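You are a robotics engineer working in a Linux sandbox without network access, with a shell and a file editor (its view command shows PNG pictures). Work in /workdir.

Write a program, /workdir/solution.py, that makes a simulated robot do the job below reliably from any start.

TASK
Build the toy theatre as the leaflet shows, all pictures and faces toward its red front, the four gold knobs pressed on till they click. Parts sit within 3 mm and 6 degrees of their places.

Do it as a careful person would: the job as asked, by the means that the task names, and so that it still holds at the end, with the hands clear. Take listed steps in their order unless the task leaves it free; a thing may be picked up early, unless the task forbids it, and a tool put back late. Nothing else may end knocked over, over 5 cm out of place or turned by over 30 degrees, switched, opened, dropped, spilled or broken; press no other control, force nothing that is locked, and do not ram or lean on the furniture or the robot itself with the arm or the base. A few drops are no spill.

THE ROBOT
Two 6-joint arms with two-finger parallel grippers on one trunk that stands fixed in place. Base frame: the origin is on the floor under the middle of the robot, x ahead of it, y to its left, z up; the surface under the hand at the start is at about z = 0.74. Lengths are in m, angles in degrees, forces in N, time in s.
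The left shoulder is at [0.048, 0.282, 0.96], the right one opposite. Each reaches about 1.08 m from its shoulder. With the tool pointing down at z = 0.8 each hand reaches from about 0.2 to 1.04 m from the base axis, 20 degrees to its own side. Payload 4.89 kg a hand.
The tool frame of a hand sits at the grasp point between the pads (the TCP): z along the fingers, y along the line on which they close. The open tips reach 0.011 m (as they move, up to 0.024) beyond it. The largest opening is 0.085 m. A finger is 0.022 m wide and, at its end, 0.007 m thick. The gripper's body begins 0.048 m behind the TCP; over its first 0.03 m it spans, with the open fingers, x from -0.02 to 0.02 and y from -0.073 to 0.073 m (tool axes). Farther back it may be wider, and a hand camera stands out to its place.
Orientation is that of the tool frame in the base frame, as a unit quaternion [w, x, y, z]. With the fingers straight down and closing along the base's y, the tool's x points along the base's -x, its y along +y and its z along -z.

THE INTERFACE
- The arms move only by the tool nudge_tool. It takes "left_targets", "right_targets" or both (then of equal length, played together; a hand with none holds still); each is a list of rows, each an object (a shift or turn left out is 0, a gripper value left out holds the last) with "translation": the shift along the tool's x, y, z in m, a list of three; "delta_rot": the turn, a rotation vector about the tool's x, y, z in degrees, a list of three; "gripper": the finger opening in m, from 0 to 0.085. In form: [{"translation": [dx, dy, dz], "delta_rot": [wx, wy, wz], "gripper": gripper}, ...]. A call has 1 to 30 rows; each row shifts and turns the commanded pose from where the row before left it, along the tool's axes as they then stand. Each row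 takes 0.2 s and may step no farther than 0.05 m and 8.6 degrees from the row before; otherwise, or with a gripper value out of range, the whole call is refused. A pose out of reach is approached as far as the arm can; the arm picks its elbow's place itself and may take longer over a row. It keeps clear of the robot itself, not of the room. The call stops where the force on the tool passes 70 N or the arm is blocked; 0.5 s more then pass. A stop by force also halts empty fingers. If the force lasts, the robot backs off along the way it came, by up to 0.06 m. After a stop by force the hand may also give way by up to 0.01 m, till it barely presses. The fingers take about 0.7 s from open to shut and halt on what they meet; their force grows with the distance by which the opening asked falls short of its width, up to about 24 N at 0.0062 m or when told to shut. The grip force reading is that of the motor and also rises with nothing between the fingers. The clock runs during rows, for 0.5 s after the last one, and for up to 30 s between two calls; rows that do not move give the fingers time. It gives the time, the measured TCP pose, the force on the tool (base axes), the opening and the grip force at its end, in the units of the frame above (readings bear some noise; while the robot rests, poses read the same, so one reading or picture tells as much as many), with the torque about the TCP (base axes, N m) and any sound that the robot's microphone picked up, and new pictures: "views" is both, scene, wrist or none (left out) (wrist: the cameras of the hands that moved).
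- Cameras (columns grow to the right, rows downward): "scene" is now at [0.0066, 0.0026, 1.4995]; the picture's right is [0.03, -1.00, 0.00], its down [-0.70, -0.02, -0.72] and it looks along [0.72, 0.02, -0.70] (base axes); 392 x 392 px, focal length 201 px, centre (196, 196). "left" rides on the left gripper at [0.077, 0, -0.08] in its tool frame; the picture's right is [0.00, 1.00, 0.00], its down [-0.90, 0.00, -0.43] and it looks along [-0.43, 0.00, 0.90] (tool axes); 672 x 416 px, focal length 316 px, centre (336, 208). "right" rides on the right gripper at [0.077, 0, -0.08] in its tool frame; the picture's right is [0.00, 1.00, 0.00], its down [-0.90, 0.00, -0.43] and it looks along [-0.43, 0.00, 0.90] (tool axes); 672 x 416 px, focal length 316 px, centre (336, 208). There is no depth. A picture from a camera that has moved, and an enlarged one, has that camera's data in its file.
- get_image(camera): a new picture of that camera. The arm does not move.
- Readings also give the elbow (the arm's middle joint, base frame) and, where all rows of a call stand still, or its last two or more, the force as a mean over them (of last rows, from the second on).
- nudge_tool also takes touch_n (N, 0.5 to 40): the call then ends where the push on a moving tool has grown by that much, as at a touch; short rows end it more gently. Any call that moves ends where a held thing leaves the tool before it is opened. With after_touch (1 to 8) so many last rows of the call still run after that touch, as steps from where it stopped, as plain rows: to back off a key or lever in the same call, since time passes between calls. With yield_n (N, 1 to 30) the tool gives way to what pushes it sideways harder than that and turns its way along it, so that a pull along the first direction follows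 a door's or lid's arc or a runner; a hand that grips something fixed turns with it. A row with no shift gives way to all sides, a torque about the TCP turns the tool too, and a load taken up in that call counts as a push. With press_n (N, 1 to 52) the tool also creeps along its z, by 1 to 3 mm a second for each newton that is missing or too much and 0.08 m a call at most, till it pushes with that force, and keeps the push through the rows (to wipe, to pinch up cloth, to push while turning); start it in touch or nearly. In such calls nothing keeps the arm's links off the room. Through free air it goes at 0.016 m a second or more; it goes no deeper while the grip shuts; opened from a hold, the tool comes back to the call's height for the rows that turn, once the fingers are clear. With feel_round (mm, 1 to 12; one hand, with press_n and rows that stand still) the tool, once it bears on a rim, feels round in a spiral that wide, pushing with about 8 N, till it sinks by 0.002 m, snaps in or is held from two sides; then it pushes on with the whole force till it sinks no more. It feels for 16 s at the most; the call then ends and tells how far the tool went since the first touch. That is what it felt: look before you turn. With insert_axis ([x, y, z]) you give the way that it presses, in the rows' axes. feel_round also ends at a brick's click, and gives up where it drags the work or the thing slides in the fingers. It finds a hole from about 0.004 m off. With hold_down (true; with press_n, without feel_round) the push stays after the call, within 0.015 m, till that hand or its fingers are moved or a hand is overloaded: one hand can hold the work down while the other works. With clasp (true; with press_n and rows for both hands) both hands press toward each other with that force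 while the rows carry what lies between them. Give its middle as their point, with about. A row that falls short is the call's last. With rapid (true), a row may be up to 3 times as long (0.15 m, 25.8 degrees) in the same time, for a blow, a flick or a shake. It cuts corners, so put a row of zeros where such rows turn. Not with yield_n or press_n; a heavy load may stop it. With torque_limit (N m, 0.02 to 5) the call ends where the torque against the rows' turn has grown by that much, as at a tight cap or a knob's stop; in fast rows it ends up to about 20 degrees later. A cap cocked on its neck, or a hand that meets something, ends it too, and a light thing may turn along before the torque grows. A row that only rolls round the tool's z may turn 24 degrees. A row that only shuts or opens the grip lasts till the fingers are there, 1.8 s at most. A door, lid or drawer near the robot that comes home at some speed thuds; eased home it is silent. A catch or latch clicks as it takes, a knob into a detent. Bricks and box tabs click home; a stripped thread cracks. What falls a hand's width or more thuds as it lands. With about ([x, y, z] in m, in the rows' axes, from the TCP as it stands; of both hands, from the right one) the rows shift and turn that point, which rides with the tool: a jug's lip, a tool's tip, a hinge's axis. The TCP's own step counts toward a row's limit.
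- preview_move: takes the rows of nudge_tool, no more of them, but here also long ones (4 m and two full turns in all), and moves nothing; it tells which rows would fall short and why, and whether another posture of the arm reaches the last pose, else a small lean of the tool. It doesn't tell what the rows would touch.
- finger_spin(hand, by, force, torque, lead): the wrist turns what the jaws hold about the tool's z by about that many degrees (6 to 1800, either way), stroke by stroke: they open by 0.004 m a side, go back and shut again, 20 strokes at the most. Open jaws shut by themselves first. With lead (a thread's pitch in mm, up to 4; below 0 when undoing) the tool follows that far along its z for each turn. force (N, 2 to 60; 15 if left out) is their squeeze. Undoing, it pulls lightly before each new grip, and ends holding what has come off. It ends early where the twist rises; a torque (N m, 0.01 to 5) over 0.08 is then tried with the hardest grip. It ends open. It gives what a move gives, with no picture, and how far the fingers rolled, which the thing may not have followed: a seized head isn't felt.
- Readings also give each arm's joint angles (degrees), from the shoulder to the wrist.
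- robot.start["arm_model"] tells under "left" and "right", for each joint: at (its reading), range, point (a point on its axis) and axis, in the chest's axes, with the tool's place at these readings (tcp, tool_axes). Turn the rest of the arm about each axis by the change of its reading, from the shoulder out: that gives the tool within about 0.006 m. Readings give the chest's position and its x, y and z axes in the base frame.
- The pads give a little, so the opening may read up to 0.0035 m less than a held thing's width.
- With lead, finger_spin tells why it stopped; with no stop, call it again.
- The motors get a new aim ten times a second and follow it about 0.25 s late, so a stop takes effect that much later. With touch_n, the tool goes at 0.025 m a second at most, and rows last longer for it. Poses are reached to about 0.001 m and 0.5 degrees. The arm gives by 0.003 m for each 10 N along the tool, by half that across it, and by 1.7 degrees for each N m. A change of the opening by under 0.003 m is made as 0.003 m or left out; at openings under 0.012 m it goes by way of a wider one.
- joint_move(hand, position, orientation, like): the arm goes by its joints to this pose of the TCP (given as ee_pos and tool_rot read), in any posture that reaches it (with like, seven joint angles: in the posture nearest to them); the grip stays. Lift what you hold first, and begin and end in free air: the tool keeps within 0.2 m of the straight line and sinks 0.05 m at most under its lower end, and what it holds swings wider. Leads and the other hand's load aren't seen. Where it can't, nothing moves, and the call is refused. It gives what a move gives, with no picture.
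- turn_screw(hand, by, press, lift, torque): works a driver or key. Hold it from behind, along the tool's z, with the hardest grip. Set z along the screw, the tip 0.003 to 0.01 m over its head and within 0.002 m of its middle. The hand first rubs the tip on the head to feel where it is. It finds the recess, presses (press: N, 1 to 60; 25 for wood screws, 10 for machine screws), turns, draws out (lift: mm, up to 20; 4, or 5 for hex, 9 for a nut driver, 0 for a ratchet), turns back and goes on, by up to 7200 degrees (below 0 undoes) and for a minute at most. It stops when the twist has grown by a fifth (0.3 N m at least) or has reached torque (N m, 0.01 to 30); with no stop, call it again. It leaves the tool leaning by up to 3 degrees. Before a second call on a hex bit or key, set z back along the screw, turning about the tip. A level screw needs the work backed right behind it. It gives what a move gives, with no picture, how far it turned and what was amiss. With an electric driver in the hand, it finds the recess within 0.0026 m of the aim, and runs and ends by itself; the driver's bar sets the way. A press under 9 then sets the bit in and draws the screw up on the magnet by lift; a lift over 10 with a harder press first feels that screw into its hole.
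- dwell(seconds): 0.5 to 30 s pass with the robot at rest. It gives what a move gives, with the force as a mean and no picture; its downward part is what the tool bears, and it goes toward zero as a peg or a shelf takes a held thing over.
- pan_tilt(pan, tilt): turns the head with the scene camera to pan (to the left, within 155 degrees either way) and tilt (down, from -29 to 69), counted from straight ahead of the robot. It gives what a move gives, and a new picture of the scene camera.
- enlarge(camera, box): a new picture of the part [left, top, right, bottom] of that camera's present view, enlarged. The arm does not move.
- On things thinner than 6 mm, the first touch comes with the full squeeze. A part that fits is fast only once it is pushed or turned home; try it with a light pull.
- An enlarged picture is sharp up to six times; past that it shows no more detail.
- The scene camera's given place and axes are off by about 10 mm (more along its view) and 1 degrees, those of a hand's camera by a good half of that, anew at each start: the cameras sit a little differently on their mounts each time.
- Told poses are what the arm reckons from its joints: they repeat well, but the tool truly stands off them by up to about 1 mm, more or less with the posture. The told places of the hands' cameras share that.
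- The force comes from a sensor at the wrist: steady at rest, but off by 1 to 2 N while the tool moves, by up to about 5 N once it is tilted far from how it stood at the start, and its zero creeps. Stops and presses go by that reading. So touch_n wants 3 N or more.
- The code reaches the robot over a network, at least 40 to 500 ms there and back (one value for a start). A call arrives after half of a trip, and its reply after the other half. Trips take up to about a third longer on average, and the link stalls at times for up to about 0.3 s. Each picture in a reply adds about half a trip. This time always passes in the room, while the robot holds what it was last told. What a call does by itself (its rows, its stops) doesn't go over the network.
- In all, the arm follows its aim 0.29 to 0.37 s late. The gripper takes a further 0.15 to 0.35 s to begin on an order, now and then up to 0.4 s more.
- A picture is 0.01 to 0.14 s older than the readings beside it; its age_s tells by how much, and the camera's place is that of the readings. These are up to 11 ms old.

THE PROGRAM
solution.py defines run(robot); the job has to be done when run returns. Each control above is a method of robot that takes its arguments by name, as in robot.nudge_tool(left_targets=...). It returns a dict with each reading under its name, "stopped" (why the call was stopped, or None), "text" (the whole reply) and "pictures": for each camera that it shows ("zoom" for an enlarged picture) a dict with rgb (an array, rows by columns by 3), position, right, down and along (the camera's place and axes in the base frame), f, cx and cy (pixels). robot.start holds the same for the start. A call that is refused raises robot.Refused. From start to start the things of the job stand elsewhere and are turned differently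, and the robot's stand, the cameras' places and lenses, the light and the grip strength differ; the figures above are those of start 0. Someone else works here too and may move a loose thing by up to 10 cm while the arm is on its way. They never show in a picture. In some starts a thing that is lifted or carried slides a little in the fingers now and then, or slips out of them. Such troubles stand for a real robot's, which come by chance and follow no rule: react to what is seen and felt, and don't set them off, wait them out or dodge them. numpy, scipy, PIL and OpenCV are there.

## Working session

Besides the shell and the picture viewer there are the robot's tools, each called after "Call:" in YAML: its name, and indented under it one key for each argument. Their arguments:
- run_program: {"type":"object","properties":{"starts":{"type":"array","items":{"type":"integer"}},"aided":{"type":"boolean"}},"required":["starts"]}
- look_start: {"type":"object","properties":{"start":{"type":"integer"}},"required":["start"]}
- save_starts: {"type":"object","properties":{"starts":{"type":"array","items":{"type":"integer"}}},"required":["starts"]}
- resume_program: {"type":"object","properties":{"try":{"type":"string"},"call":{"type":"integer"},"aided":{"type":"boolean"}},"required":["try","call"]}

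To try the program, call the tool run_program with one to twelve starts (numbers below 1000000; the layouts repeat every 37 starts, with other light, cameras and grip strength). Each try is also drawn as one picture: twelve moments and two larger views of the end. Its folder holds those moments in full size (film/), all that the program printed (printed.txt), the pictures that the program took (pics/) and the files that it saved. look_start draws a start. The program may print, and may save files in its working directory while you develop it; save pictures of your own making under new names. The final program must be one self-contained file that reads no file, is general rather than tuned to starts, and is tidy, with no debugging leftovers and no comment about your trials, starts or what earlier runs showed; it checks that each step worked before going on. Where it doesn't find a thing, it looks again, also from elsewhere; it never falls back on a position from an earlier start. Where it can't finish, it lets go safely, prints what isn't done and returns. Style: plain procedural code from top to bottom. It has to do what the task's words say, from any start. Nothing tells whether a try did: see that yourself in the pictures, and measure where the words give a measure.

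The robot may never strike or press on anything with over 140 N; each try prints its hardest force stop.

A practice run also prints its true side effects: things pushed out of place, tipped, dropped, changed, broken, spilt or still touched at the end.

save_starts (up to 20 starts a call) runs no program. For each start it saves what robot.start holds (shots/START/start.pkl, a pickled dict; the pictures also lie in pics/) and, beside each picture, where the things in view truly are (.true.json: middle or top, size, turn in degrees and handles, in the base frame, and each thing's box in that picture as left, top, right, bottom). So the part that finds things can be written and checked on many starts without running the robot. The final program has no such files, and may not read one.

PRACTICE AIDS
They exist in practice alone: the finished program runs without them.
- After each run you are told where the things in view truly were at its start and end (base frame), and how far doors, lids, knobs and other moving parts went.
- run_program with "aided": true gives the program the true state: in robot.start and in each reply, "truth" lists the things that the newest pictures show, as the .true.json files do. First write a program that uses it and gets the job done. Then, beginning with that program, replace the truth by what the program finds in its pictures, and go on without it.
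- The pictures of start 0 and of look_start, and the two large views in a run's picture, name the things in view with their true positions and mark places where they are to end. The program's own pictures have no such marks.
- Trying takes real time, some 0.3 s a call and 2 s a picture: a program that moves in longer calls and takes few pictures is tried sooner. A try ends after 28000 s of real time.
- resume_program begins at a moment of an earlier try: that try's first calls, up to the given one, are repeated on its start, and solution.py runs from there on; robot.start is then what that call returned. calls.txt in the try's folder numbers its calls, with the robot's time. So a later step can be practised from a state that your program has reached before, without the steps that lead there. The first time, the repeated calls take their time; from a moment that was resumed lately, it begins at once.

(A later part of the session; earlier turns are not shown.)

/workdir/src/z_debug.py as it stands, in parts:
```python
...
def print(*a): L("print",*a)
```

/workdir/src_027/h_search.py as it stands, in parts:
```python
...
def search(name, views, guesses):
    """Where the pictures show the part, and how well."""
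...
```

```bash
cd /workdir; cat src/z_debug.py | cut -c1-220 | sed -n 1,115p; ls runs/027_start55 | grep -v pkl
```

```text
import pickle, time, traceback, base64, zlib
_log=open("log.txt","w"); _n={"calls":0,"t":0,"pic":0,"depth":0}
def L(*a): _log.write(f"[{_n['calls']} {_n['t']:.0f} {time.process_time():.0f}] "+" ".join(str(x) for x in a)+"\n"); _log.flush()
def _f(x,d=1): return np.round(np.array(x,float),d).tolist()
class _Robot:
    def __init__(s,r): s.r=r; s.start=r.start; s.Refused=r.Refused
    def __getattr__(s,k):
        def call(**kw):
            rep=getattr(s.r,k)(**kw); _n["calls"]+=1; _n["t"]=rep.get("time_s",_n["t"])
            if "truth" in rep and rep.get("pictures"): _n["truth"]=_n.get("truth",[])[-5:]+[rep["truth"]]
            if k=="preview_move":
                _n["pv"]=_n.get("pv",0)+1
                if _n["pv"]==1 or "would fall short" in rep["text"]: L("   preview",rep["text"].replace("\n"," | ")[:330])
                return rep
            if "feel_round" in kw: L("   feel",[l.split(":")[-1] for l in rep["text"].splitlines() if "first touch" in l],(rep.get("stopped") or "").split(":")[1:2]); return rep
            heard=[l for l in rep["text"].splitlines() if "heard" in l]
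            if rep.get("stopped") or heard:
                h="left" if "left_targets" in kw else "right"
                L("   stop:",(rep.get("stopped") or "").replace("stopped in ","").replace(" hand)",")")[:44],heard,_f(rep.get(h+"_ee_pos",0),4),_f(rep.get(h+"_contact_force",0)))
            return rep
        return call
def _draw(view,names):
    im=view["image"].copy()
    for n in names:
        sh=template(view,n,pose_of(n),150)
        for q in project(view,carry(pose_of(n),sh["points"])):
            cv2.circle(im,(int(round(q[0]*16)),int(round(q[1]*16))),8,(0,255,255) if n==names[0] else (255,0,255),-1,cv2.LINE_8,4)
    return im
def _save(tag,views,names):
    global chance
    keep=chance; chance=np.random.default_rng(0)
    cv2.imwrite(f"o{_n['calls']:04d}_{tag.replace(' ','')}.jpg",np.hstack([_draw(v,names) for v in views])[:,:,::-1]); chance=keep
def _slim(v): return {**{k:v[k] for k in ("hand","told","camera","f","centre","image")},"grippers":[([k for k,g in gripper_shapes.items() if g is f][0]/1000,t) for f,t in v["grippers"]]}
def _state(): return {"lost":dict(lost),"things":{k:dict(v) for k,v in things.items()},"hands":{h:{k:v for k,v in s.items() if k!="view"} for h,s in hands.items()},"link":{k:v for k,v in link.items() if k not in("robot",
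def _wrap(name,before=None,after=None):
    f=globals()[name]
    def g(*a,**k):
        c=before(*a,**k) if before else None
        try: r=f(*a,**k)
        except Exception as e:
            if not getattr(e,"told",0):
                L("!!",name,e if isinstance(e,RuntimeError) else "Traceback "+" / ".join(traceback.format_exc().splitlines()[-7:])[:700]); e.told=1
            raise
        if after: after(r,c,*a,**k)
        return r
    globals()[name]=g
def _m_before(name,label,views,spread,pivot=np.eye(4),slides=()):
    pickle.dump({**_state(),"views":[_slim(v) for v in views],"args":(name,label,spread,pivot)},open(f"m{_n['calls']:04d}.pkl","wb"))
    return pose_of(name),pose_of("stage")
def _m_after(r,c,name,label,views,spread,pivot=None,slides=()):
    off=inverse(seat_pose(label))@pose_of(name); d=inverse(c[0])@pose_of(name); s=inverse(c[1])@pose_of("stage")
    L(f"  meas {r:.2f} off",_f(off[:3,3]*1000),_f(rotation_of(off@turn(z=-heading(off)*(kind_of(name) in ROUND)))),"chg",_f(d[:3,3]*1000),_f(rotation_of(d)),"stage",_f([*s[:2,3]*1000,heading(s)]))
    _save(name,views,[name,"stage",*supports(label)])
_wrap("measure",_m_before,_m_after)
_last={}
_wrap("photo",None,lambda r,c,*a,**k:_last.update(view=r,views=_last.get("views",[])[-3:]+[r]))
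def _l_after(r,c,hand,name,*a):
    d=inverse(c)@pose_of(name); L(f"  look {seen(name,[_last['view']]):.2f}",_f(d[:3,3]*1000),_f(rotation_of(d))); _save("look"+name,[_last["view"]],[name])
_wrap("look_at",lambda h,n,*a:pose_of(n),_l_after)
_wrap("take_hold",lambda p:"hand" in p and L(" plan",p["name"],p["hand"],f"lean {tilt(pose_of(p['name'])@p['reach']@DOWN):.0f} worth {p['worth']:.2f} w {p['width']}"+" loose"*(not p['firm'])+" shallow"*bool(p.get('shallo
def _p_before(label):
    L("==",label); pickle.dump(_state(),open(f"s{_n['calls']:04d}.pkl","wb"))
_wrap("work_on",_p_before)
_wrap("make_room",lambda:_p_before("room"))
_wrap("look_again",lambda:L("-- look again"),lambda r,c:L("   missing",[n for n in [*SEARCHES,*IN_RACK["left rack"],*IN_RACK["right rack"]] if n not in things]))
_wrap("drag",lambda b,h,w:L(" drag",b,h,_f(w*1000)))
_wrap("put_down",lambda h,g:L(" put down",_f(g[:2,3],3),_f(heading(g)),"tilt",_f(tilt(g),0),"lean",_f(tilt(g@inverse(hands[h]["hold"])@DOWN),0)))
def _truth(mid):
    T=[t for ts in _n.get("truth",[]) for t in ts if "centre" in t]
    if T:
        t=min(T[::-1],key=lambda t:length(np.array(t["centre"])-mid)); return t["name"],_f((mid-t["centre"])*1000)
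def _s_after(r,c,name,views,*a):
    L(f"  search {name} {len(views)}v {r[1]:.2f}",_f(carry(r[0],shape_of(name)["middle"]),3),"up",_f(r[0][2,:3],2))
_wrap("search",lambda n,V,g:pickle.dump({**_state(),"views":[_slim(v) for v in V],"name":n,"guesses":g},open(f"q{_n['calls']:04d}.pkl","wb")),_s_after)
def _e_before(name,views,pose): pickle.dump({**_state(),"views":[_slim(v) for v in views],"name":name,"pose":pose},open(f"e{_n['calls']:04d}.pkl","wb"))
def _e_after(r,c,name,views,pose):
    L("  enter",name,{k:v for k,v in things[name].items() if k!="pose"},_f(middle_of(name),3),"up",_f(pose_of(name)[2,:3],2),"low",_f(1000*(cloud_of(name)[:,2].min()-TABLE)),_truth(middle_of(name)))
    _save("enter"+name,best_views(name,views,pose,3),[name])
_wrap("enter",_e_before,_e_after)
_wrap("look_for",None,lambda r,c,name,views:name in things or (L("  not found",name),pickle.dump({**_state(),"views":[_slim(v) for v in views],"name":name},open(f"n{_n['calls']:04d}.pkl","wb"))))
_wrap("take_up",lambda n,l:(L(" take up",n),pickle.dump({**_state(),"args":(n,l)},open(f"t{_n['calls']:04d}.pkl","wb"))))
_wrap("let_go",lambda h:L("  let go"))
_wrap("rake",lambda n:L(" rake",n))
_wrap("plan_raking",None,lambda r,c,n:L("  rake plan",r[0],_f(r[1][:3,3],3),"lean",_f(tilt(r[1]@DOWN),0),"way",_f(r[2]*1000,0)))
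_wrap("hand_over",lambda g,l:(L(" hand over from",g),pickle.dump({**_state(),"args":(g,l)},open(f"h{_n['calls']:04d}.pkl","wb"))))
_wrap("put_back",lambda h:(L(" put back",h),pickle.dump({**_state(),"args":(h,)},open(f"b{_n['calls']:04d}.pkl","wb"))))
def _h_after(r,c,giver):
    name=hands[giver]["load"]; d=inverse(c)@pose_of(name); V=_last["views"][-2:]
    L(f"  in hand {seen(name,V):.2f}",_f(d[:3,3]*1000),_f(rotation_of(d)),_truth(middle_of(name))); _save("hand"+name,V,[name])
    pickle.dump({**_state(),"views":[_slim(v) for v in V],"args":(giver,c)},open(f"i{_n['calls']:04d}.pkl","wb"))
_wrap("measure_in_hand",lambda g:pose_of(hands[g]["load"]),_h_after)
def _f_after(r,c,name,view):
    L("  facing",None if r is None else _f(wrap(r-heading(pose_of("stage"))))); _save("face"+name,[view],[name])
    pickle.dump({**_state(),"views":[_slim(view)],"args":(name,)},open(f"f{_n['calls']:04d}.pkl","wb"))
_wrap("facing",None,_f_after)
_wrap("overview",None,lambda r,c,*a:pickle.dump({**_state(),"views":[_slim(v) for v in r],"truth":_n.get("truth")},open(f"v{_n['calls']:04d}.pkl","wb")))
def _g_after(r,c,hand,*stops,**k):
    miss=length(hands[hand]["tool"][:3,3]-stops[-1][:3,3])
    if miss>0.005: L("   short",hand,_f(miss*1000),"goal",_f(coordinates(hand,stops[-1]),3),"at",_f(coordinates(hand,hands[hand]["tool"]),3))
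    if hands[hand]["load"] and "step" not in k: L("   carry low point",[(int(100*s[0,3]),int(100*s[1,3]),int(1000*(lowest(s,0,load_of(hand))-TABLE))) for s in stops])
_wrap("glide",None,_g_after)
for _k in ("go","travel","insert","check_seated","pick_up","press_knob","turn_to_front","set_aside","fetch","loose_takes","best_move","move","clear_hands","survey","send"): _wrap(_k)
_run=run
def run(robot):
    if RESUME:
        S=pickle.loads(zlib.decompress(base64.b64decode(RESUME))); _n["calls"]=S["calls"]
        def _wake(r):
            things.update(S["things"]); lost.update(S.get("lost",{})); link.update(S["link"],robot=r)
            for h in hands: hands[h].update(S["hands"][h],view={"f":316.3,"centre":np.array([335.5,207.5]),"image":np.zeros((416,672,3),np.uint8),"hand":h})
        globals().update(wake=_wake,survey=lambda:None)
        globals()["SEATS_ALL"]=dict(SEATS)
    try: _run(_Robot(robot))
    except Exception: L(traceback.format_exc()); import builtins; builtins.print("TRACEBACK")
    L("end"); pickle.dump(_state(),open("end.pkl","wb"))
def print(*a): L("print",*a)
calls.txt
film
film.png
log.txt
o0060_lookgable.jpg
o0076_lookgable.jpg
o0082_lookwizard.jpg
o0097_lookwizard.jpg
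o0103_lookknob2.jpg
o0117_lookknob2.jpg
o0121_lookhill.jpg
o0128_lookleftrack.jpg
o0132_lookstage.jpg
o0140_lookstage.jpg
o0144_lookgreendoll.jpg
o0156_greendoll.jpg
o0160_greendoll.jpg
o0164_greendoll.jpg
o0168_greendoll.jpg
o0171_facegreendoll.jpg
o0174_facegreendoll.jpg
o0177_facegreendoll.jpg
o0189_facegreendoll.jpg
o0200_facegreendoll.jpg
o0206_lookwizard.jpg
o0221_wizard.jpg
o0226_wizard.jpg
o0230_wizard.jpg
o0234_wizard.jpg
o0240_facewizard.jpg
o0250_facewizard.jpg
o0256_lookqueen.jpg
o0272_queen.jpg
o0277_queen.jpg
o0280_queen.jpg
o0284_queen.jpg
o0290_facequeen.jpg
o0293_facequeen.jpg
o0304_facequeen.jpg
o0314_facequeen.jpg
o0318_lookhill.jpg
o0331_hill.jpg
o0336_hill.jpg
o0340_hill.jpg
o0346_hill.jpg
o0353_looktoadstool.jpg
o0365_toadstool.jpg
o0371_toadstool.jpg
o0374_toadstool.jpg
o0379_toadstool.jpg
o0383_lookappletree.jpg
o0396_appletree.jpg
o0400_appletree.jpg
o0403_appletree.jpg
o0408_appletree.jpg
o0412_lookfir.jpg
o0428_fir.jpg
o0433_fir.jpg
o0438_fir.jpg
o0443_fir.jpg
o0449_lookcurtain2.jpg
o0462_curtain2.jpg
o0468_curtain2.jpg
o0471_curtain2.jpg
o0476_curtain2.jpg
o0480_lookcurtain1.jpg
o0496_curtain1.jpg
o0501_curtain1.jpg
o0505_curtain1.jpg
o0510_curtain1.jpg
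o0516_lookbackdrop.jpg
o0532_backdrop.jpg
o0536_backdrop.jpg
o0541_backdrop.jpg
o0547_backdrop.jpg
o0553_lookpost4.jpg
o0568_post4.jpg
o0573_post4.jpg
o0577_post4.jpg
o0581_post4.jpg
o0587_lookpost3.jpg
o0603_post3.jpg
o0607_post3.jpg
o0610_post3.jpg
o0614_post3.jpg
o0620_lookpost2.jpg
o0635_post2.jpg
o0639_post2.jpg
o0643_post2.jpg
o0647_post2.jpg
o0653_lookpost1.jpg
o0668_post1.jpg
o0672_post1.jpg
o0675_post1.jpg
o0679_post1.jpg
o0685_lookbackbar.jpg
o0699_backbar.jpg
o0703_backbar.jpg
o0707_backbar.jpg
o0711_backbar.jpg
o0720_lookgable.jpg
o0735_gable.jpg
o0740_gable.jpg
o0744_gable.jpg
o0749_gable.jpg
o0755_lookknob3.jpg
o0770_knob3.jpg
o0775_knob3.jpg
o0779_knob3.jpg
o0783_knob3.jpg
o0799_lookknob1.jpg
o0813_knob1.jpg
o0817_knob1.jpg
o0820_knob1.jpg
o0824_knob1.jpg
o0837_lookknob2.jpg
o0850_knob2.jpg
o0854_knob2.jpg
o0857_knob2.jpg
o0861_knob2.jpg
o0928_enterknob4.jpg
o0932_lookknob4.jpg
o0947_knob4.jpg
o0953_knob4.jpg
o0956_knob4.jpg
o0960_knob4.jpg
pics
printed.txt
solution.py
```

```bash
cd /workdir; sed -n 1,60p runs/027_start55/log.txt | cut -c1-170; grep -c . runs/027_start55/log.txt
```

```text
[1 0 1]    preview every row is in reach
[56 67 13] == room
[56 67 26]  plan gable left lean 0 worth 0.21 w 4
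[60 97 27]   look 0.96 [-0.5, 0.4, 0.0] [0.0, 0.0, -0.0]
[64 108 27]   grip 3.9 [-0.2, -0.5, -0.1]
[66 111 27]  put down [0.875, 0.485] 0.0 tilt 0.0 lean 0.0
[69 125 33]    carry low point [(71, 1, 104), (83, 33, 104), (83, 33, 89), (87, 48, 89), (87, 48, 44)]
[70 130 33]    stop: row 22 (left): the force on the tool changed [] [0.874, 0.4853, 0.7913] [-0.1, -0.3, -0.1]
[72 132 33]    stop: row 4 (left): the force on the tool changed  [] [0.8745, 0.4849, 0.7913] [-0.9, -0.3, 0.3]
[72 132 33]   let go
[76 137 33]   look 0.94 [-0.1, 0.0, 0.0] [-0.0, -0.0, 0.3]
[76 137 33]  plan wizard right lean 0 worth 1.00 w 24
[82 147 34]   look 0.93 [0.0, -0.0, 0.0] [0.0, 0.0, 0.0]
[86 160 34]   grip 23.9 [0.5, 0.2, 0.9]
[88 163 34]  put down [0.77, -0.235] 0.0 tilt 0.0 lean 0.0
[90 167 34]    carry low point [(78, -15, 35), (78, -15, 62), (76, -23, 63)]
[92 176 34]    stop: row 4 (right): the force on the tool changed [] [0.77, -0.2351, 0.7652] [0.0, 0.8, 1.3]
[94 178 34]    stop: row 4 (right): the force on the tool changed [] [0.77, -0.2351, 0.7649] [0.2, 0.1, 1.5]
[94 178 34]   let go
[97 183 34]   look 0.90 [0.1, -0.2, 0.0] [0.0, 0.0, 0.0]
[97 183 35]  plan knob 2 left lean 0 worth 1.00 w 18
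[103 192 35]   look 1.00 [0.3, 0.3, 0.0] [0.0, 0.0, 0.0]
[107 205 35]   grip 17.9 [0.4, -0.5, 0.4]
[109 208 35]  put down [0.845, 0.17] 0.0 tilt 0.0 lean 0.0
[111 210 35]    carry low point [(83, 15, 34), (84, 17, 35)]
[112 215 35]    stop: row 20 (left): the force on the tool changed [] [0.8454, 0.1698, 0.769] [0.0, -0.3, 0.8]
[114 217 35]    stop: row 3 (left): the force on the tool changed  [] [0.8455, 0.1697, 0.769] [-0.1, -0.4, 0.5]
[114 217 35]   let go
[117 221 35]   look 1.00 [-0.4, 0.1, 0.0] [0.0, 0.0, -0.0]
[117 221 35]  drag left rack hill [-40.9, -2.1, 0.0]
[117 221 35]  plan hill left lean 0 worth 0.97 w 4
[121 226 36]   look 0.82 [0.4, -0.0, 0.0] [-0.7, -0.1, -0.2]
[123 234 36]   grip 3.9 [1.3, -0.5, 0.3]
[124 238 36]   let go
[128 243 36]   look 0.99 [0.9, -0.4, 0.0] [0.0, 0.0, 0.2]
[128 243 36]  drag stage stage [-105.0, -80.0, 0.0]
[128 243 36]  plan stage left lean 12 worth 0.96 w 5
[132 249 36]   look 0.99 [0.6, -0.1, -0.0] [0.0, 0.0, 0.0]
[135 257 36]   grip 6.0 [0.3, 0.4, 0.4]
[137 267 36]   let go
[140 271 36]   look 0.98 [-0.6, 0.4, -0.0] [0.0, 0.0, 0.5]
[140 271 36] == green doll
[140 271 40]  plan green doll left lean 0 worth 0.58 w 24
[144 281 40]   look 0.90 [0.1, -0.2, 0.0] [0.0, 0.0, 0.0]
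[147 292 40]   grip 23.1 [0.0, -0.7, 0.4]
[151 303 42]    carry low point [(67, -15, 80), (87, 15, 80), (87, 15, 91), (76, 0, 91)]
[156 309 43]   meas 0.79 off [0.9, -1.0, 38.7] [0.0, -0.2, -0.0] chg [0.1, 1.0, 0.3] [-0.1, 0.0, 0.1] stage [-0.4, -0.1, -0.0]
[160 313 43]   meas 0.81 off [-0.1, 0.2, 12.3] [0.1, -0.2, -0.0] chg [0.1, 0.8, -0.2] [-0.1, 0.1, 0.0] stage [-0.2, 0.0, -0.0]
[164 318 44]   meas 0.72 off [-0.1, 0.2, 0.6] [-0.0, -0.3, -0.0] chg [0.3, 1.1, 0.0] [-0.0, -0.0, 0.0] stage [0.1, -0.1, 0.0]
[164 318 44]   let go
[168 323 44]   meas 0.88 off [-0.1, 0.5, 0.2] [0.7, -0.7, -0.0] chg [-0.5, -0.0, 0.2] [0.5, 0.9, -0.0] stage [0.1, 0.2, -0.1]
[171 327 45]   facing None
[174 330 45]   facing None
[177 333 45]   facing -127.7
[189 358 45]   facing 2.5
[200 372 45]   facing -0.2
[200 372 45] == wizard
[200 372 46]  plan wizard right lean 0 worth 0.99 w 24
[206 382 46]   look 0.92 [-0.0, 0.0, 0.0] [0.0, 0.0, 0.0]
[210 395 46]   grip 23.7 [-0.3, 0.3, -1.0]
275
```

```bash
cd /workdir; cat > dev/lean.py <<'E'
import glob,re,sys,numpy as np,collections
rows=[];shifts=collections.defaultdict(list)
for d in sorted(glob.glob('runs/02[4-7]_*')):
    try: T=open(d+'/log.txt').read().splitlines()
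    except: continue
    lab=None;prev=''
    for l in T:
        m=re.search(r'== (.*)',l)
        if m: lab=m.group(1)
        m=re.search(r'meas (\S+) off (\[.*?\]) (\[.*?\]) chg .* stage (\[.*?\])',l)
        if m:
            off,rot,st=map(eval,m.groups()[1:])
            k=re.sub(r'(front|back) (left|right) ?|left |right ','',lab)
            shifts[k].append((np.hypot(*st[:2])+abs(st[2])*1.75,d[5:],l[:16],prev[:60]))
            if 'let go' in prev and lab in('fir','apple tree','left curtain','right curtain','backdrop'): rows.append((lab,off[0],off[1],rot[0],d[5:]))
        prev=l
for lab in ('fir','apple tree','left curtain','right curtain','backdrop'):
    print(lab,sorted(round(abs(r[3]),1) for r in rows if r[0]==lab))
for k,v in shifts.items():
    a=np.array([x[0] for x in v]); print(k,len(a),'>0.8:',(a>0.8).sum(),'>1.5:',(a>1.5).sum())
E
python3 dev/lean.py
```

```text
fir [0.0, 0.0, 0.0, 0.1, 0.1, 0.1, 0.1, 0.2, 0.2, 0.2, 0.4, 0.5, 1.2, 1.5, 1.5, 2.0]
apple tree [0.0, 0.1, 0.1, 0.2, 0.3, 0.4, 0.5, 0.6, 0.8, 1.4, 1.4, 1.4, 1.5, 1.8, 2.6, 2.7, 2.9, 2.9, 3.0, 3.0, 3.1, 3.7]
left curtain [0.0, 0.0, 0.1, 0.1, 0.1, 0.1, 0.6, 0.6, 0.7, 0.9, 1.1, 1.2, 1.7, 2.1, 2.2, 2.6, 2.6, 2.8, 3.0, 3.2, 3.3]
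right curtain [0.0, 0.0, 0.0, 0.1, 0.2, 0.5, 0.7, 0.8, 0.8, 1.2, 1.2, 1.7, 2.1, 2.2, 2.3, 3.3, 3.7]
backdrop [0.0, 0.0, 0.0, 0.0, 0.1, 0.2, 0.2, 0.3, 0.4, 0.4, 0.5, 1.0, 1.1, 1.3, 1.4, 1.9, 2.5, 2.5, 2.6, 2.7, 3.2]
green doll 93 >0.8: 4 >1.5: 1
wizard 96 >0.8: 11 >1.5: 4
queen 88 >0.8: 4 >1.5: 1
hill 87 >0.8: 11 >1.5: 2
toadstool 91 >0.8: 7 >1.5: 3
apple tree 90 >0.8: 9 >1.5: 1
fir 84 >0.8: 6 >1.5: 0
curtain 177 >0.8: 14 >1.5: 2
backdrop 81 >0.8: 13 >1.5: 5
post 307 >0.8: 37 >1.5: 7
back bar 72 >0.8: 8 >1.5: 0
gable 99 >0.8: 19 >1.5: 1
knob 266 >0.8: 52 >1.5: 7
```

```bash
cd /workdir; cat dev/lib.py | cut -c1-200; sed -n 1,427p src/c_vision.py
```

```text
import pickle,sys,time,glob,os
os.environ.setdefault('OMP_NUM_THREADS','1')
for _f in sorted(glob.glob('/workdir/src/[a-y]_*.py')): exec(compile(open(_f).read(),_f,'exec'))
np.set_printoptions(precision=3,suppress=True,linewidth=170)
STARTS=[0,1,2,3,6,7,9,12,13,14,16,18]
def load(s):
    d=pickle.load(open(f'/workdir/runs/013_start{s}/data.pkl','rb'))
    things.clear()
    for h in hands.values(): h['true']=np.eye(4); h['white']=np.ones(3,np.float32)
    for v in d['views']: v['grippers']=[(gripper(o),t) for o,t in v['grippers']]
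    return d['views'],d['truth']
PAL=np.array([[160,160,160],[230,170,80],[255,0,0],[255,120,200],[130,0,200],[0,80,255],[0,180,0],[0,0,0]],np.uint8)
def draw(view,names,sc=1,crop=None):
    im=cv2.resize(view['image'],None,fx=sc,fy=sc,interpolation=cv2.INTER_CUBIC); allp=[]
    for n in names:
        sh=template(view,n,pose_of(n),600)
        p=(project(view,carry(pose_of(n),sh['points']))+.5)*sc-.5; allp.append(p)
        for q,w in zip(p,sh['weight']):
            cv2.circle(im,(int(round(q[0]*16)),int(round(q[1]*16))),10 if sc>1 else 4,(0,255,255) if w>.5 else (255,255,0),-1,cv2.LINE_8,4)
    if crop:
        c=np.concatenate(allp); c=(c.min(0)+c.max(0))/2 if len(c) else np.array([0,0])
        im=cv2.getRectSubPix(im,crop,(float(round(c[0]))+.5*(1-crop[0]%2),float(round(c[1]))+.5*(1-crop[1]%2)))
    return im
def sheet(ims,cols,f='/workdir/pics/m.png',sc=1):
    ims=list(ims); h=max(i.shape[0] for i in ims); w=max(i.shape[1] for i in ims)
    ims=[cv2.copyMakeBorder(i,0,h-i.shape[0],0,w-i.shape[1],0) for i in ims]
    while len(ims)%cols: ims.append(ims[0]*0)
    m=np.vstack([np.hstack(ims[i:i+cols]) for i in range(0,len(ims),cols)])
    if sc!=1: m=cv2.resize(m,None,fx=sc,fy=sc,interpolation=cv2.INTER_AREA)
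    cv2.imwrite(f,m[:,:,::-1])
def loadcal(s):
    V,T=load(s); P,H=pickle.load(open('/workdir/dev/cal13.pkl','rb'))[s]
    for h in hands: hands[h]['true'],hands[h]['white']=H[h]
    for v in V: v['camera']=v['told']@hands[v['hand']]['true']
    things['stage']={'pose':P}
    return V,T
def offsets(m):
    "per matched point: local point, local 3D shift (mm, in the local xy plane or z) that explains the miss"
    v=m['view']; P=pose_of(m['name']); X=carry(P,m['points']); miss=((m['pixels']-project(v,X))*m['across']).sum(1)
    g=np.stack([((project(v,X+1e-6*P[:3,k])-project(v,X))*m['across']).sum(1) for k in range(3)],1)*1e3
    return m['points']*1000,miss,g,m['weight']
NAMES={'toadstool flat':'toadstool','hill flat':'hill','fir tree flat':'fir','apple tree flat':'apple tree','castle backdrop':'backdrop','curtain flat':'curtain','theatre post':'post','star gable':'ga
def kind_true(t):
    if t['name']=='peg doll': return {55:'queen',64:'wizard',52:'green doll'}[round(max(t['size'])*1000)]
    return NAMES.get(t['name'])
def from_truth(T):
    n={}
    for t in T:
        k=kind_true(t)
        if k is None or k=='stage': continue
        name=k
        if k in('curtain','post','knob'): n[k]=n.get(k,0)+1; name=f'{k} {n[k]}'
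        things[name]={'pose':shift(*t['centre'])@turn(z=t['yaw'])@shift(*-SHAPES[k]['middle'])}
    things['left rack']={'pose':pose_of('hill')@mm(0,40,-6)}
    c=np.mean([pose_of(f'post {i}')[:3,3] for i in (1,2,3,4)],0)
    things['right rack']={'pose':shift(c[0],c[1],TABLE)@turn(z=heading(pose_of('post 1')))@mm(0,40,0)}
def ortho(V,z,x0=.2,x1=1.35,y0=-.75,y1=.75,res=.002):
    P=np.stack(np.meshgrid(np.arange(x1,x0,-res),np.arange(y1,y0,-res),[z],indexing='ij'),-1)[:,:,0]
    acc=0;W=1e-6
    for v in V:
        p=project(v,P); w=in_frame(v,p)*(lookup(develop(v)['labels'],p)!=DARK)*((v['camera'][2,3]-z)/length(P-v['camera'][:3,3]))**12
        acc=acc+cv2.remap(v['image'],p.astype(np.float32),None,1)*w[...,None]; W=W+w
    return (acc/W[...,None]).astype(np.uint8)
def loadm(f):
    d=pickle.load(open(f,'rb')); things.clear(); things.update(d['things']); link.update(d['link'])
    for h in hands: hands[h].update(d['hands'][h])
    for v in d.get('views',[]): v['grippers']=[(gripper(o),t) for o,t in v['grippers']]
    return d.get('views'),d.get('args')
def F(x,d=1): return ' '.join(f'{v:5.{d}f}' for v in np.ravel(x))
def state(f):
    S=pickle.load(open(f if f[0]=='/' else '/workdir/runs/'+f,'rb')); things.clear(); things.update(S['things']); link.update(S['link']); lost.update(S.get('lost',{}))
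    for h in hands: hands[h].update(S['hands'][h]); hands[h].setdefault('view',{"f":316.3,"centre":np.array([335.5,207.5]),"image":np.zeros((416,672,3),np.uint8),"hand":h})
    for v in S.get('views',[]): v['grippers']=[(gripper(o),t) for o,t in v['grippers']]
    return S

def crops(V,c,size=.24,n=4,px=330,names=()):
    out=[]
    for v in V:
        p=project(v,c)
        if in_frame(v,p,15) and lookup(develop(v)['labels'],p)!=DARK or in_frame(v,p,15) and v['f']>400:
            s=int(size*v['f']/length(c-v['camera'][:3,3])); im=draw(v,names) if names else v['image']
            out.append((min(p[0],672-p[0],p[1],416-p[1],s/2)+s/50,cv2.resize(cv2.getRectSubPix(im,(s,s),tuple(map(float,p))),(px,px),interpolation=cv2.INTER_CUBIC)))
    out=[o[1] for o in sorted(out,key=lambda o:-o[0])[:n]]
    return out+[np.zeros((px,px,3),np.uint8)]*(n-len(out))
def pics(run,lo,hi):
    import json; V=[]
    for f in sorted(glob.glob(f'/workdir/runs/{run}/pics/*.json'),key=lambda f:int(os.path.basename(f).split('_')[0])):
        k=int(os.path.basename(f).split('_')[0])
        if lo<=k<=hi and 'true' not in f and 'scene' not in f:
            j=json.load(open(f)); V.append((k,j,f))
    return V
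# ---------------------------------------------------------------- pictures

HUES = np.repeat([RED, WOOD, GREEN, BLUE, PURPLE, PINK, RED], [8, 24, 58, 34, 26, 23, 7]).astype(np.uint8)
TONES = np.array([[0.20, 0.20, 0.20], [0.75, -0.75, 0.0], [0.43, 0.43, -0.86]], np.float32)
PROBES = np.array([0, -1.5, 1.5, -4, 4, -9, 9])
DIRECTIONS = 8


def project(view, points):
    local = (points - view["camera"][:3, 3]) @ view["camera"][:3, :3]
    return local[..., :2] / np.maximum(local[..., 2:], 0.01) * view["f"] + view["centre"]


def rays_through(view, pixels):
    rays = np.concatenate([(pixels - view["centre"]) / view["f"], np.ones((len(pixels), 1))], 1)
    return rays / length(rays)[:, None] @ view["camera"][:3, :3].T


def in_frame(view, pixels, border=0):
    return ((pixels >= border) & (pixels <= np.array(view["image"].shape[1::-1]) - 1 - border)).all(-1)


def lookup(field, pixels, *layer):
    rows, columns = field.shape[:2]
    return field[(np.clip(pixels[..., 1] + 0.5, 0, rows - 1).astype(int),
                  np.clip(pixels[..., 0] + 0.5, 0, columns - 1).astype(int), *layer)]


def framing(hand, tool, target, size):
    """The view that a hand's camera would have, enlarged to that size (m) round the target; it has no picture."""
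    state = hands[hand]
    view = {**state["view"], "camera": tool @ state["mount"] @ state["true"],
            "grippers": [(gripper(s["opening"]), tool if s is state else s["tool"]) for s in hands.values()]}
    whole = np.array(view["image"].shape[1::-1])
    share = np.clip(size * view["f"] / length(target - view["camera"][:3, 3]) / whole[1], 1 / 6, 1)
    corner = np.clip(project(view, target) - whole * share / 2, 0, whole * (1 - share))
    return {**view, "f": view["f"] / share, "centre": (view["centre"] - corner) / share,
            "box": [*corner.astype(int).tolist(), *(corner + whole * share).astype(int).tolist()]}


def photo(hand, target=None, size=0.0):
    """A picture of a hand's camera; with a target, enlarged round it."""
    if target is None:
        return view_of(hand, link["robot"].get_image(camera=hand)["pictures"][hand])
    frame = framing(hand, hands[hand]["tool"], target, size)["box"]
    return view_of(hand, link["robot"].enlarge(camera=hand, box=frame)["pictures"]["zoom"])


def told_pose(picture):
    pose = shift(*picture["position"])
    pose[:3, :3] = Rotation.from_matrix(np.array([picture[k] for k in ("right", "down", "along")]).T).as_matrix()
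    return pose


def view_of(hand, picture):
    """A picture with its camera, whose place is tied to the tool's so that both share their error."""
    told = told_pose(picture)
    told[:3, 3] = (hands[hand]["tool"] @ hands[hand]["mount"])[:3, 3]
    return {"hand": hand, "told": told, "camera": told @ hands[hand]["true"], "f": picture["f"],
            "centre": np.array([picture["cx"], picture["cy"]]) - 0.5, "image": np.array(picture["rgb"]),
            "grippers": [(gripper(state["opening"]), state["tool"]) for state in hands.values()]}


def develop(view):
    """Adds colour labels, tones, and the strength of edges by direction to a picture."""
    if "labels" not in view:
        image = cv2.GaussianBlur(view["image"].astype(np.float32), (0, 0), 0.8) * hands[view["hand"]]["white"]
        hue, saturation, value = cv2.split(cv2.cvtColor(image, cv2.COLOR_RGB2HSV))
        view["labels"] = HUES[(hue / 2).astype(int) % 180]
        view["labels"][saturation < 0.27] = GREY
        view["labels"][value < 30] = DARK
        for form, pose in view["grippers"]:
            for corners in (carry(pose, piece["corners"]) for piece in form["solids"]):
                if carry(inverse(view["camera"]), corners)[:, 2].min() > 0.02:
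                    cv2.fillConvexPoly(view["labels"], cv2.convexHull(project(view, corners).astype(np.int32)), DARK)
        view["tones"], view["light"] = image @ TONES.T, cv2.blur(value, (9, 9)) + 25
        dx, dy = (cv2.Sobel(view["tones"], -1, i, 1 - i) / view["light"][..., None] / 8 for i in (1, 0))
        xx, xy, yy = (dx * dx).sum(2), (dx * dy).sum(2), (dy * dy).sum(2)
        layers = []
        for angle in np.arange(DIRECTIONS) * np.pi / DIRECTIONS:
            across = math.cos(2 * angle) * (xx - yy) + math.sin(2 * angle) * 2 * xy - 0.4 * (xx + yy)
            layers.append(cv2.dilate(np.minimum(np.sqrt(np.maximum(across, 0)) / 0.025, 1), np.ones((2, 2))))
        view["edges"] = np.dstack([cv2.GaussianBlur(layer, (0, 0), 1.0) for layer in layers]).astype(np.float16)
    return view


def cast(eye, rays, bodies):
    """Distance, colour and normal of what each ray meets first, and which of the bodies it is (-1: none)."""
    depth = (eye[2] - TABLE) / np.maximum(-rays[:, 2], 1e-3)
    colour, owner = np.full(len(rays), GREY), np.full(len(rays), -1)
    normal = np.tile([0.0, 0.0, 1.0], (len(rays), 1))
    for index, (form, pose) in enumerate(bodies):
        start, ways = (eye - pose[:3, 3]) @ pose[:3, :3], rays @ pose[:3, :3] + 1e-12
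        for piece in [form, *form["solids"]]:
            offset = piece["middle"] - start
            near = np.flatnonzero(offset @ offset - (ways @ offset) ** 2 < piece["radius"] ** 2)
            if piece is form and not len(near):
                break
            if piece is not form and len(near):
                slope = ways[near] @ piece["planes"][:, :3].T
                reach = -(piece["planes"] @ [*start, 1]) / slope
                entry = np.where(slope < 0, reach, -np.inf)
                first, face = entry.max(1), entry.argmax(1)
                hit = (first > 0) & (first < np.minimum(np.where(slope > 0, reach, np.inf).min(1), depth[near]))
                near, face = near[hit], face[hit]
                depth[near], colour[near], owner[near] = first[hit], piece["colours"][face], index
                normal[near] = piece["planes"][face, :3] @ pose[:3, :3].T
    return depth, colour, normal, owner


def bodies_but(view, name):
    return [(shape_of(n), pose_of(n)) for n in things if n != name] + view["grippers"]


def shows(view, points):
    """Which of the points lie open in a picture."""
    eye = view["camera"][:3, 3]
    far = length(points - eye)
    depth = cast(eye, (points - eye) / far[:, None], bodies_but(view, None))[0]
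    return in_frame(view, project(view, points)) & (depth > far - 0.001)


def template(view, name, pose, most=260, steepest=2.0):
    """Points on the thing's edges that this picture should show, and the colours beside them.

    Edges that rise more steeply than that in the thing are left out.
    A standing white post may take on the tint of the wood around it.
    """
    form, eye, lines = shape_of(name), view["camera"][:3, 3], []
    for piece in form["solids"]:
        facing = piece["planes"] @ [*carry(inverse(pose), eye), 1] > 0
        a, b, f, g = piece["edges"].T
        crease = (piece["planes"][f, :3] * piece["planes"][g, :3]).sum(1) < 0.5
        lines.append(piece["corners"][np.stack([a, b], 1)[(facing[f] != facing[g]) | (facing[f] & crease)]])
    lines = np.concatenate(lines)
    lines = lines[np.abs(lines[:, 1, 2] - lines[:, 0, 2]) < steepest * length(lines[:, 1] - lines[:, 0])]
    spans = length(lines[:, 1] - lines[:, 0])
    pitch = 2.0 * length(carry(pose, form["middle"]) - eye) / view["f"]
    along = np.arange(pitch / 2, spans.sum(), pitch)
    line = np.searchsorted(np.cumsum(spans), along)
    way = (lines[line, 1] - lines[line, 0]) / spans[line, None]
    points = lines[line, 1] - way * (np.cumsum(spans)[line] - along)[:, None]
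    pixels = project(view, carry(pose, points))
    across = (project(view, carry(pose, points + way * 1e-4)) - pixels)[:, ::-1] * [1, -1]
    across /= length(across)[:, None] + 1e-12
    keep = np.unique((pixels / 2.5).round(), axis=0, return_index=True)[1]
    keep = keep[in_frame(view, pixels[keep], 4)]
    total, keep = len(keep), chance.permutation(keep)[:2 * most]
    points, pixels, across = points[keep], pixels[keep], across[keep]
    probes = pixels[:, None] + across[:, None] * PROBES[:, None]
    bodies = [(form, pose), *bodies_but(view, name)]
    depth, colour, normal, owner = (part.reshape(len(keep), len(PROBES), *part.shape[1:]) for part in
                                    cast(eye, rays_through(view, probes.reshape(-1, 2)), bodies))
    distance = length(carry(pose, points) - eye)[:, None]
    hidden = ((owner > 0) & (depth < distance - 0.004)) | (owner >= len(bodies) - len(view["grippers"]))
    step = np.abs(depth[:, 1] - depth[:, 2]) > np.where(owner[:, 1] == owner[:, 2], 0.008, 0.003)
    step |= (normal[:, 1] * normal[:, 2]).sum(1) < 0.7
    weight = np.where(colour[:, 1] != colour[:, 2], 1.0, 0.4 * step)
    shown = np.flatnonzero((weight > 0) & (depth[:, 0] > distance[:, 0] - 0.0004) & ~hidden[:, :5].any(1))
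    inner = np.where(owner[:, 1] == 0, colour[:, 1], colour[:, 2])[:, None]
    sign = np.where(owner == 0, (colour != DARK) * 1, -1 * (colour != inner)) * ~hidden * (PROBES != 0)
    size, shown = total * len(shown) / max(len(keep), 1), shown[:most]
    return {"view": view, "name": name, "points": points[shown], "across": across[shown], "weight": weight[shown],
            "colour": np.where(owner == 0, colour, inner)[shown], "sign": sign[shown], "size": size,
            "tint": WOOD if kind_of(name) == "post" and tilt(pose) < 15 else -1}


def likeness(sheets, poses, by_colour=0.5):
    """For each pose, how well edges and colours agree with the pictures, from about 0 to 1."""
    total, sizes = np.zeros(len(poses)), 0.0
< truncated lines 262-265 >
...velop(sheet["view"]), sheet["across"], sheet["sign"]
        pixels = project(view, sheet["points"] @ poses[:, :3, :3].transpose(0, 2, 1) + poses[:, None, :3, 3])
        direction = (np.arctan2(across[:, 1], across[:, 0]) * DIRECTIONS / np.pi).round().astype(int) % DIRECTIONS
        edges = lookup(view["edges"], pixels, direction) @ sheet["weight"] / sheet["weight"].sum()
        point, probe = (index[::3] for index in np.nonzero(sign))
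        labels = lookup(view["labels"], pixels[:, point] + across[point] * PROBES[probe, None])
        same, sign = labels == sheet["colour"][point, probe], sign[point, probe]
        same |= (labels == sheet["tint"]) & (sign > 0)
        colours = same @ (sign / np.where(sign > 0, (sign > 0).sum(), (sign < 0).sum() + 10))
        total += math.sqrt(sheet["size"]) * (edges + by_colour * (colours - edges))
        sizes += math.sqrt(sheet["size"])
    return total / max(sizes, 5)


def twisted(twists):
    """Poses from shifts (mm) and rotation vectors (degrees)."""
    poses = np.tile(np.eye(4), (len(twists), 1, 1))
    poses[:, :3, :3] = Rotation.from_rotvec(twists[:, 3:], degrees=True).as_matrix()
    poses[:, :3, 3] = twists[:, :3] / 1000
    return poses


def templates(views, name, pose, others):
    """Templates of a thing at a pose, and of others that move with it, all in its own axes."""
    sheets = [template(view, name, pose, 120) for view in views]
    for view, rider in itertools.product(views, others):
        relative = inverse(pose_of(name)) @ pose_of(rider)
        sheet = template(view, rider, pose @ relative, 60)
        sheets.append({**sheet, "points": carry(relative, sheet["points"])})
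    return sheets


def seek(name, views, pose, spread, pivot=np.eye(4), others=()):
    """The likeliest pose near the given one and its likeness. The spread is about the pivot, in the thing's axes."""
    spread, centre = np.array(spread, float), np.zeros(6)
    width, sheets = spread, []
    for attempt, count in enumerate((900, 300, 200, 150, 150, 100, 100)):
        if attempt in (0, 3):
            sheets = templates(views, name, pose @ pivot @ twisted(centre[None])[0] @ inverse(pivot), others)
        twists = centre + width * chance.normal(size=(count, 6)) * (np.arange(count) > 0)[:, None]
        poses = pose @ pivot @ twisted(twists) @ inverse(pivot)
        scores = likeness(sheets, poses)
        order = np.argsort(0.004 * ((twists / (spread + 1e-9)) ** 2).sum(1) - scores)
        centre, width = twists[order[0]], 0.5 * twists[order[:12]].std(0) + 0.25 * width
    return poses[order[0]], scores[order[0]]


def matches(view, name, pose, reach):
    """Where the picture shows the thing's edges, looked for within so many pixels."""
    sheet = template(view, name, pose)
    if len(sheet["points"]) < 6:
        return None
    pixels, steps = project(view, carry(pose, sheet["points"])), np.arange(-reach - 1.5, reach + 1.6, 0.5)
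    along = sheet["across"][:, None, ::-1] * [1, -1]
    grid = (pixels[:, None] + sheet["across"][:, None] * steps[:, None])
    profile = sum(cv2.remap(develop(view)["tones"], (grid + k * along).astype(np.float32), None, cv2.INTER_LINEAR,
                            borderMode=cv2.BORDER_REPLICATE) for k in (-1.5, 0, 1.5)) / 3
    slope = length(profile[:, 4:] - profile[:, :-4]) / 2 / lookup(view["light"], pixels)[:, None]
    before, here, after, steps = slope[:, :-2], slope[:, 1:-1], slope[:, 2:], steps[3:-3]
    worth = np.minimum(here, 0.06) * ((here >= before) & (here >= after)) * np.exp(-(steps / reach) ** 2)
    best = np.arange(len(worth)), worth.argmax(1)
    offset = steps[best[1]] + 0.25 * ((after - before) / np.maximum(2 * here - before - after, 1e-9))[best].clip(-1, 1)
    weight = sheet["weight"] * np.clip(here[best] / 0.025 - 0.2, 0, 1) * (worth[best] > 0)
    return {**sheet, "pixels": pixels + sheet["across"] * offset[:, None], "weight": weight}


def unknown(spread, names=(), views=(), pivot=np.eye(4)):
    """A small move, shared by things (about the first one's pivot) or by cameras (each in its own axes)."""
    return {"spread": np.array(spread, float), "names": names, "views": views, "pivot": pivot, "moved": np.zeros(6)}


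def solve(found, unknowns, slack, rounds=4):
    """Moves things and cameras so that the edges fit; returns the standard errors of the unknowns."""
    spread = np.concatenate([u["spread"] for u in unknowns])
    scale = spread * np.tile([0.001] * 3 + [math.pi / 180] * 3, len(unknowns))
    for _ in range(rounds):
        normal = np.eye(len(spread))
        pull = -np.concatenate([u["moved"] for u in unknowns]) / (spread + 1e-12)
        for match in filter(None, found):
            view = match["view"]
            points = carry(pose_of(match["name"]), match["points"]) if match["name"] else match["points"]
            miss = ((match["pixels"] - project(view, points)) * match["across"]).sum(1)
            slope = np.stack([((project(view, points + 1e-6 * e) - project(view, points)) * match["across"]).sum(1)
                              for e in np.eye(3)], 1) * 1e6
            rows = np.zeros((len(miss), len(unknowns), 6))
            for k, u in enumerate(unknowns):
                sign = (match["name"] in u["names"]) - any(view is v for v in u["views"])
                if sign:
                    frame = pose_of(u["names"][0]) @ u["pivot"] if sign > 0 else view["camera"]
                    local = slope @ frame[:3, :3]
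                    rows[:, k] = sign * np.hstack([local, np.cross(carry(inverse(frame), points), local)])
            rows = rows.reshape(len(miss), -1) * scale
            weight = match["weight"] / (1 + (miss / slack) ** 2) ** 2 * 0.25
            normal += rows.T * weight @ rows
            pull += rows.T @ (weight * miss)
        for u, step in zip(unknowns, (np.linalg.solve(normal, pull) * spread).reshape(-1, 6)):
            u["moved"] += step
            if u["names"]:
                frame = pose_of(u["names"][0]) @ u["pivot"]
                for name in u["names"]:
                    things[name]["pose"] = frame @ twisted(step[None])[0] @ inverse(frame) @ pose_of(name)
            for view in u["views"]:
                view["camera"] = view["camera"] @ twisted(step[None])[0]
    return (np.sqrt(np.diag(np.linalg.inv(normal))) * spread).reshape(-1, 6)


def adjust(views, names, unknowns, reaches=(6, 4, 3)):
    for reach in reaches:
        errors = solve([matches(view, name, pose_of(name), reach) for view in views for name in names],
                       unknowns, reach / 2)
    return errors


def seen(name, views):
    return likeness([template(view, name, pose_of(name)) for view in views], pose_of(name)[None])[0]


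# ---------------------------------------------------------------- finding things on the table

def plan_view(views, height, colour, without=None):
    """For each cell of the table at that height: the share of the pictures that show the colour there."""
    points = np.concatenate([PLAN, np.full((*PLAN.shape[:2], 1), height)], -1)
    votes, looks = np.zeros(PLAN.shape[:2], np.float32), np.full(PLAN.shape[:2], 0.05, np.float32)
    for view in views:
        eye, pixels = view["camera"][:3, 3], project(view, points)
        label = lookup(develop(view)["labels"], pixels)
        weight = in_frame(view, pixels) * (label != DARK) * ((eye[2] - height) / length(points - eye)) ** 2
        votes += weight * (label == colour)
        looks += weight
    return votes / looks


def candidates(name, views, rest, angles, count):
    """Poses at which the thing, resting so, fits the plan view best."""
    form, piece = shape_of(name), shape_of(name)["solids"][0]
    rest = shift(*-carry(rest, piece["middle"])[:2], TABLE - carry(rest, form["corners"])[:, 2].min()) @ rest
    steps = np.arange(-int(piece["radius"] / CELL) - 5, int(piece["radius"] / CELL) + 6) * CELL
    rays = np.stack([*np.meshgrid(steps, steps, indexing="ij"), np.full((len(steps),) * 2, -10.0)], -1).reshape(-1, 3)
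    _, colour, _, owner = cast(np.array([0, 0, TABLE + 10]), rays / length(rays)[:, None],
                               [({**form, "solids": [piece]}, rest)])
    inside = (owner == 0).reshape(len(steps), -1).astype(np.float32)
    ring = cv2.dilate(inside, np.ones((9, 9))) - inside
    height = 0.3 * TABLE + 0.7 * carry(rest, piece["corners"])[:, 2].max()
    plan = plan_view(views, height, np.bincount(colour[owner == 0]).argmax())
    kernel, middle = inside / inside.sum() - 0.8 * ring / ring.sum(), (len(steps) - 1) / 2
    fits = np.stack([cv2.filter2D(plan, -1, cv2.warpAffine(
        kernel, cv2.getRotationMatrix2D((middle, middle), float(angle), 1), kernel.shape)) for angle in angles])
    best, poses = fits.max(0) * on_table(PLAN), []
    for known in set(things) - set(riders(name)):
        blot(best, carry(pose_of(known), shape_of(known)["corners"]), 0)
    for _ in range(count):
        cell = np.unravel_index(best.argmax(), best.shape)
        if best[cell] < 0.1:
            break
        poses.append(shift(*PLAN[cell]) @ turn(z=angles[fits[:, cell[0], cell[1]].argmax()]) @ rest)
        blot(best, carry(poses[-1], form["corners"]), 3)
        best[length(PLAN - PLAN[cell]) < 0.015] = 0
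    return poses


def blot(plan, corners, border):
    """Clears the cells of a plan on which a thing with these corners rests."""
    foot = corners[corners[:, 2] < TABLE + 0.0045, :2]
    if len(foot):
        outline = cv2.convexHull(((foot - PLAN[0, 0]) / CELL)[:, ::-1].round().astype(np.int32))
        cv2.fillConvexPoly(plan, outline, 0)
        cv2.polylines(plan, [outline], True, 0, 2 * border + 1)


def find_table(views):
    """The table's front right corner, from the two longest straight edges in its plane."""
    def line_strength(frames, points):
        total, count = 0.0, 20.0
        for view in views:
            pixels = project(develop(view), points @ frames[:, :3, :3].transpose(0, 2, 1) + frames[:, None, :3, 3])
            run = np.gradient(pixels, axis=1)
            direction = (np.arctan2(run[..., 0], -run[..., 1]) * DIRECTIONS / np.pi).round().astype(int) % DIRECTIONS
            shown = in_frame(view, pixels, 3) & (lookup(view["labels"], pixels) != DARK)
            total, count = total + (lookup(view["edges"], pixels, direction) * shown).sum(1), count + shown.sum(1)
        return total / count

    grey = plan_view(views, TABLE, GREY)[:, np.abs(PLAN[0, :, 1]) < 0.45].mean(1)
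    front = PLAN[np.argmax(np.convolve(grey, [1] * 10 + [-1] * 10, "same")[:200]), 0, 0]
    frames = np.array([shift(front + x, 0, TABLE) @ turn(z=a - 90)
                       for x in np.arange(-0.03, 0.03, 0.002) for a in range(-12, 13)])
    frame = frames[line_strength(frames, np.outer(np.linspace(-0.5, 0.5, 40), [1, 0, 0])).argmax()]
    frames = np.array([frame @ shift(x) for x in np.arange(0.4, 0.9, 0.002)])
    return frames[line_strength(frames, np.outer(np.linspace(0.02, 0.68, 40), [0, 1, 0])).argmax()]


def best_views(name, views, pose, count):
    sizes = [template(view, name, pose, 20)["size"] for view in views]
    return [views[k] for k in np.argsort(sizes)[::-1][:count] if sizes[k] > 8]


def overlap(name, pose):
    """How deep a thing at this pose would reach into others."""
    points = carry(pose, np.concatenate([shape_of(name)["cloud"], [shape_of(name)["solids"][0]["middle"]]]))
    return max([-gap(shape_of(n), pose_of(n), points) for n in things if n not in riders(name)], default=0)


def spot(name, views, angles=(0,), flips=(0,), count=4, rest=np.eye(4), spread=(3, 3, 0, 0, 0, 1.5), among=5):
    """Where on the table the pictures show such a thing: poses with their likeness, the best first."""
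    found, pivot = [], shift(*shape_of(name)["solids"][0]["middle"]) @ inverse(rest)
    for pose in candidates(name, views, rest, angles, count):
        chosen = best_views(name, views, pose, among)
        found += [seek(name, chosen, pose @ pivot @ turn(z=flip) @ inverse(pivot), spread, pivot) for flip in flips]
    found = sorted((f for f in found if overlap(name, f[0]) < 0.003), key=lambda f: -f[1])
    return [f for k, f in enumerate(found) if all(length(f[0][:2, 3] - g[0][:2, 3]) > 0.012 for g in found[:k])]


def finger_match(hand, views):
    """Where a camera's pictures show its shut fingers: their mirror line, and the ends of their black backs."""
    views = [view for view in views if view["hand"] == hand]
    bright = np.max([view["image"].mean(2) for view in views], 0).astype(np.float32)
    bright = cv2.GaussianBlur(np.minimum(bright, np.median(bright) * 0.7), (0, 0), 1)
    tool = views[0]["told"] @ inverse(hands[hand]["mount"])
    points = carry(tool, np.array([(0.008, 0, fingertip(0) - back) for back in (0.002, 0.0087, 0.014, 0.026)]))
    top, ends, middle, bottom = project(views[0], points)
    slope, first = cv2.Sobel(bright, -1, 1, 0), round(views[0]["centre"][0]) - 95
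    columns, slants = np.meshgrid(first + np.arange(45, 145, 0.1), np.arange(-0.2, 0.2, 0.01))
    symmetry = 0.0
    for row in range(round(top[1]), round(bottom[1])):
        mirror = -np.convolve(*[slope[row, first:first + 190]] * 2)
        symmetry += np.interp(columns + slants * (row - middle[1]), first + np.arange(len(mirror)) / 2, mirror)
    column = columns.flat[symmetry.argmax()]
    fall = -cv2.Sobel(bright, -1, 0, 1)[:, round(column) + np.array([-28, -26, -24, 24, 26, 28])].sum(1)
    rows = round(ends[1]) + np.arange(-45, 45)
    rows = rows[fall[rows].argmax()] + np.arange(-2, 3)
    return {"view": views[0], "name": None, "points": points[[2, 1]], "across": np.eye(2),
            "weight": np.array([20000, 4000]),
            "pixels": np.array([(column, middle[1]), (ends[0], np.average(rows, weights=fall[rows] ** 2))])}


def calibrate(views):
    """Works out how each camera really sits on its hand, from pictures of the stage and of its own fingers."""
    for spread in ((9, 9, 5, 0.5, 0.5, 1.5), (3, 3, 2, 0.3, 0.3, 0.7)):
        stage, found = pose_of("stage"), []
        for view in views:
            if template(view, "stage", stage, 20)["size"] > 100:
                things["stage"]["pose"], score = seek("stage", [view], stage, spread)
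                adjust([view], ["stage"], [unknown((6, 6, 6, 1.5, 1.5, 2), ["stage"])])
                if seen("stage", [view]) > 0.55:
                    found.append(matches(view, "stage", pose_of("stage"), 3))
        things["stage"]["pose"] = stage
        for view in views:
            view["camera"] = view["told"] @ hands[view["hand"]]["true"]
        found += [finger_match(hand, views) for hand in hands]
        mounts = [unknown((10, 10, 10, 1, 1, 1), views=[v for v in views if v["hand"] == hand]) for hand in hands]
        for slack in (100, 5, 1.5):
            solve(found, [unknown((30, 30, 0, 0, 0, 5), ["stage"]), *mounts], slack)
        for hand, mount in zip(hands, mounts):
            hands[hand]["true"] = inverse(mount["views"][0]["told"]) @ mount["views"][0]["camera"]
```

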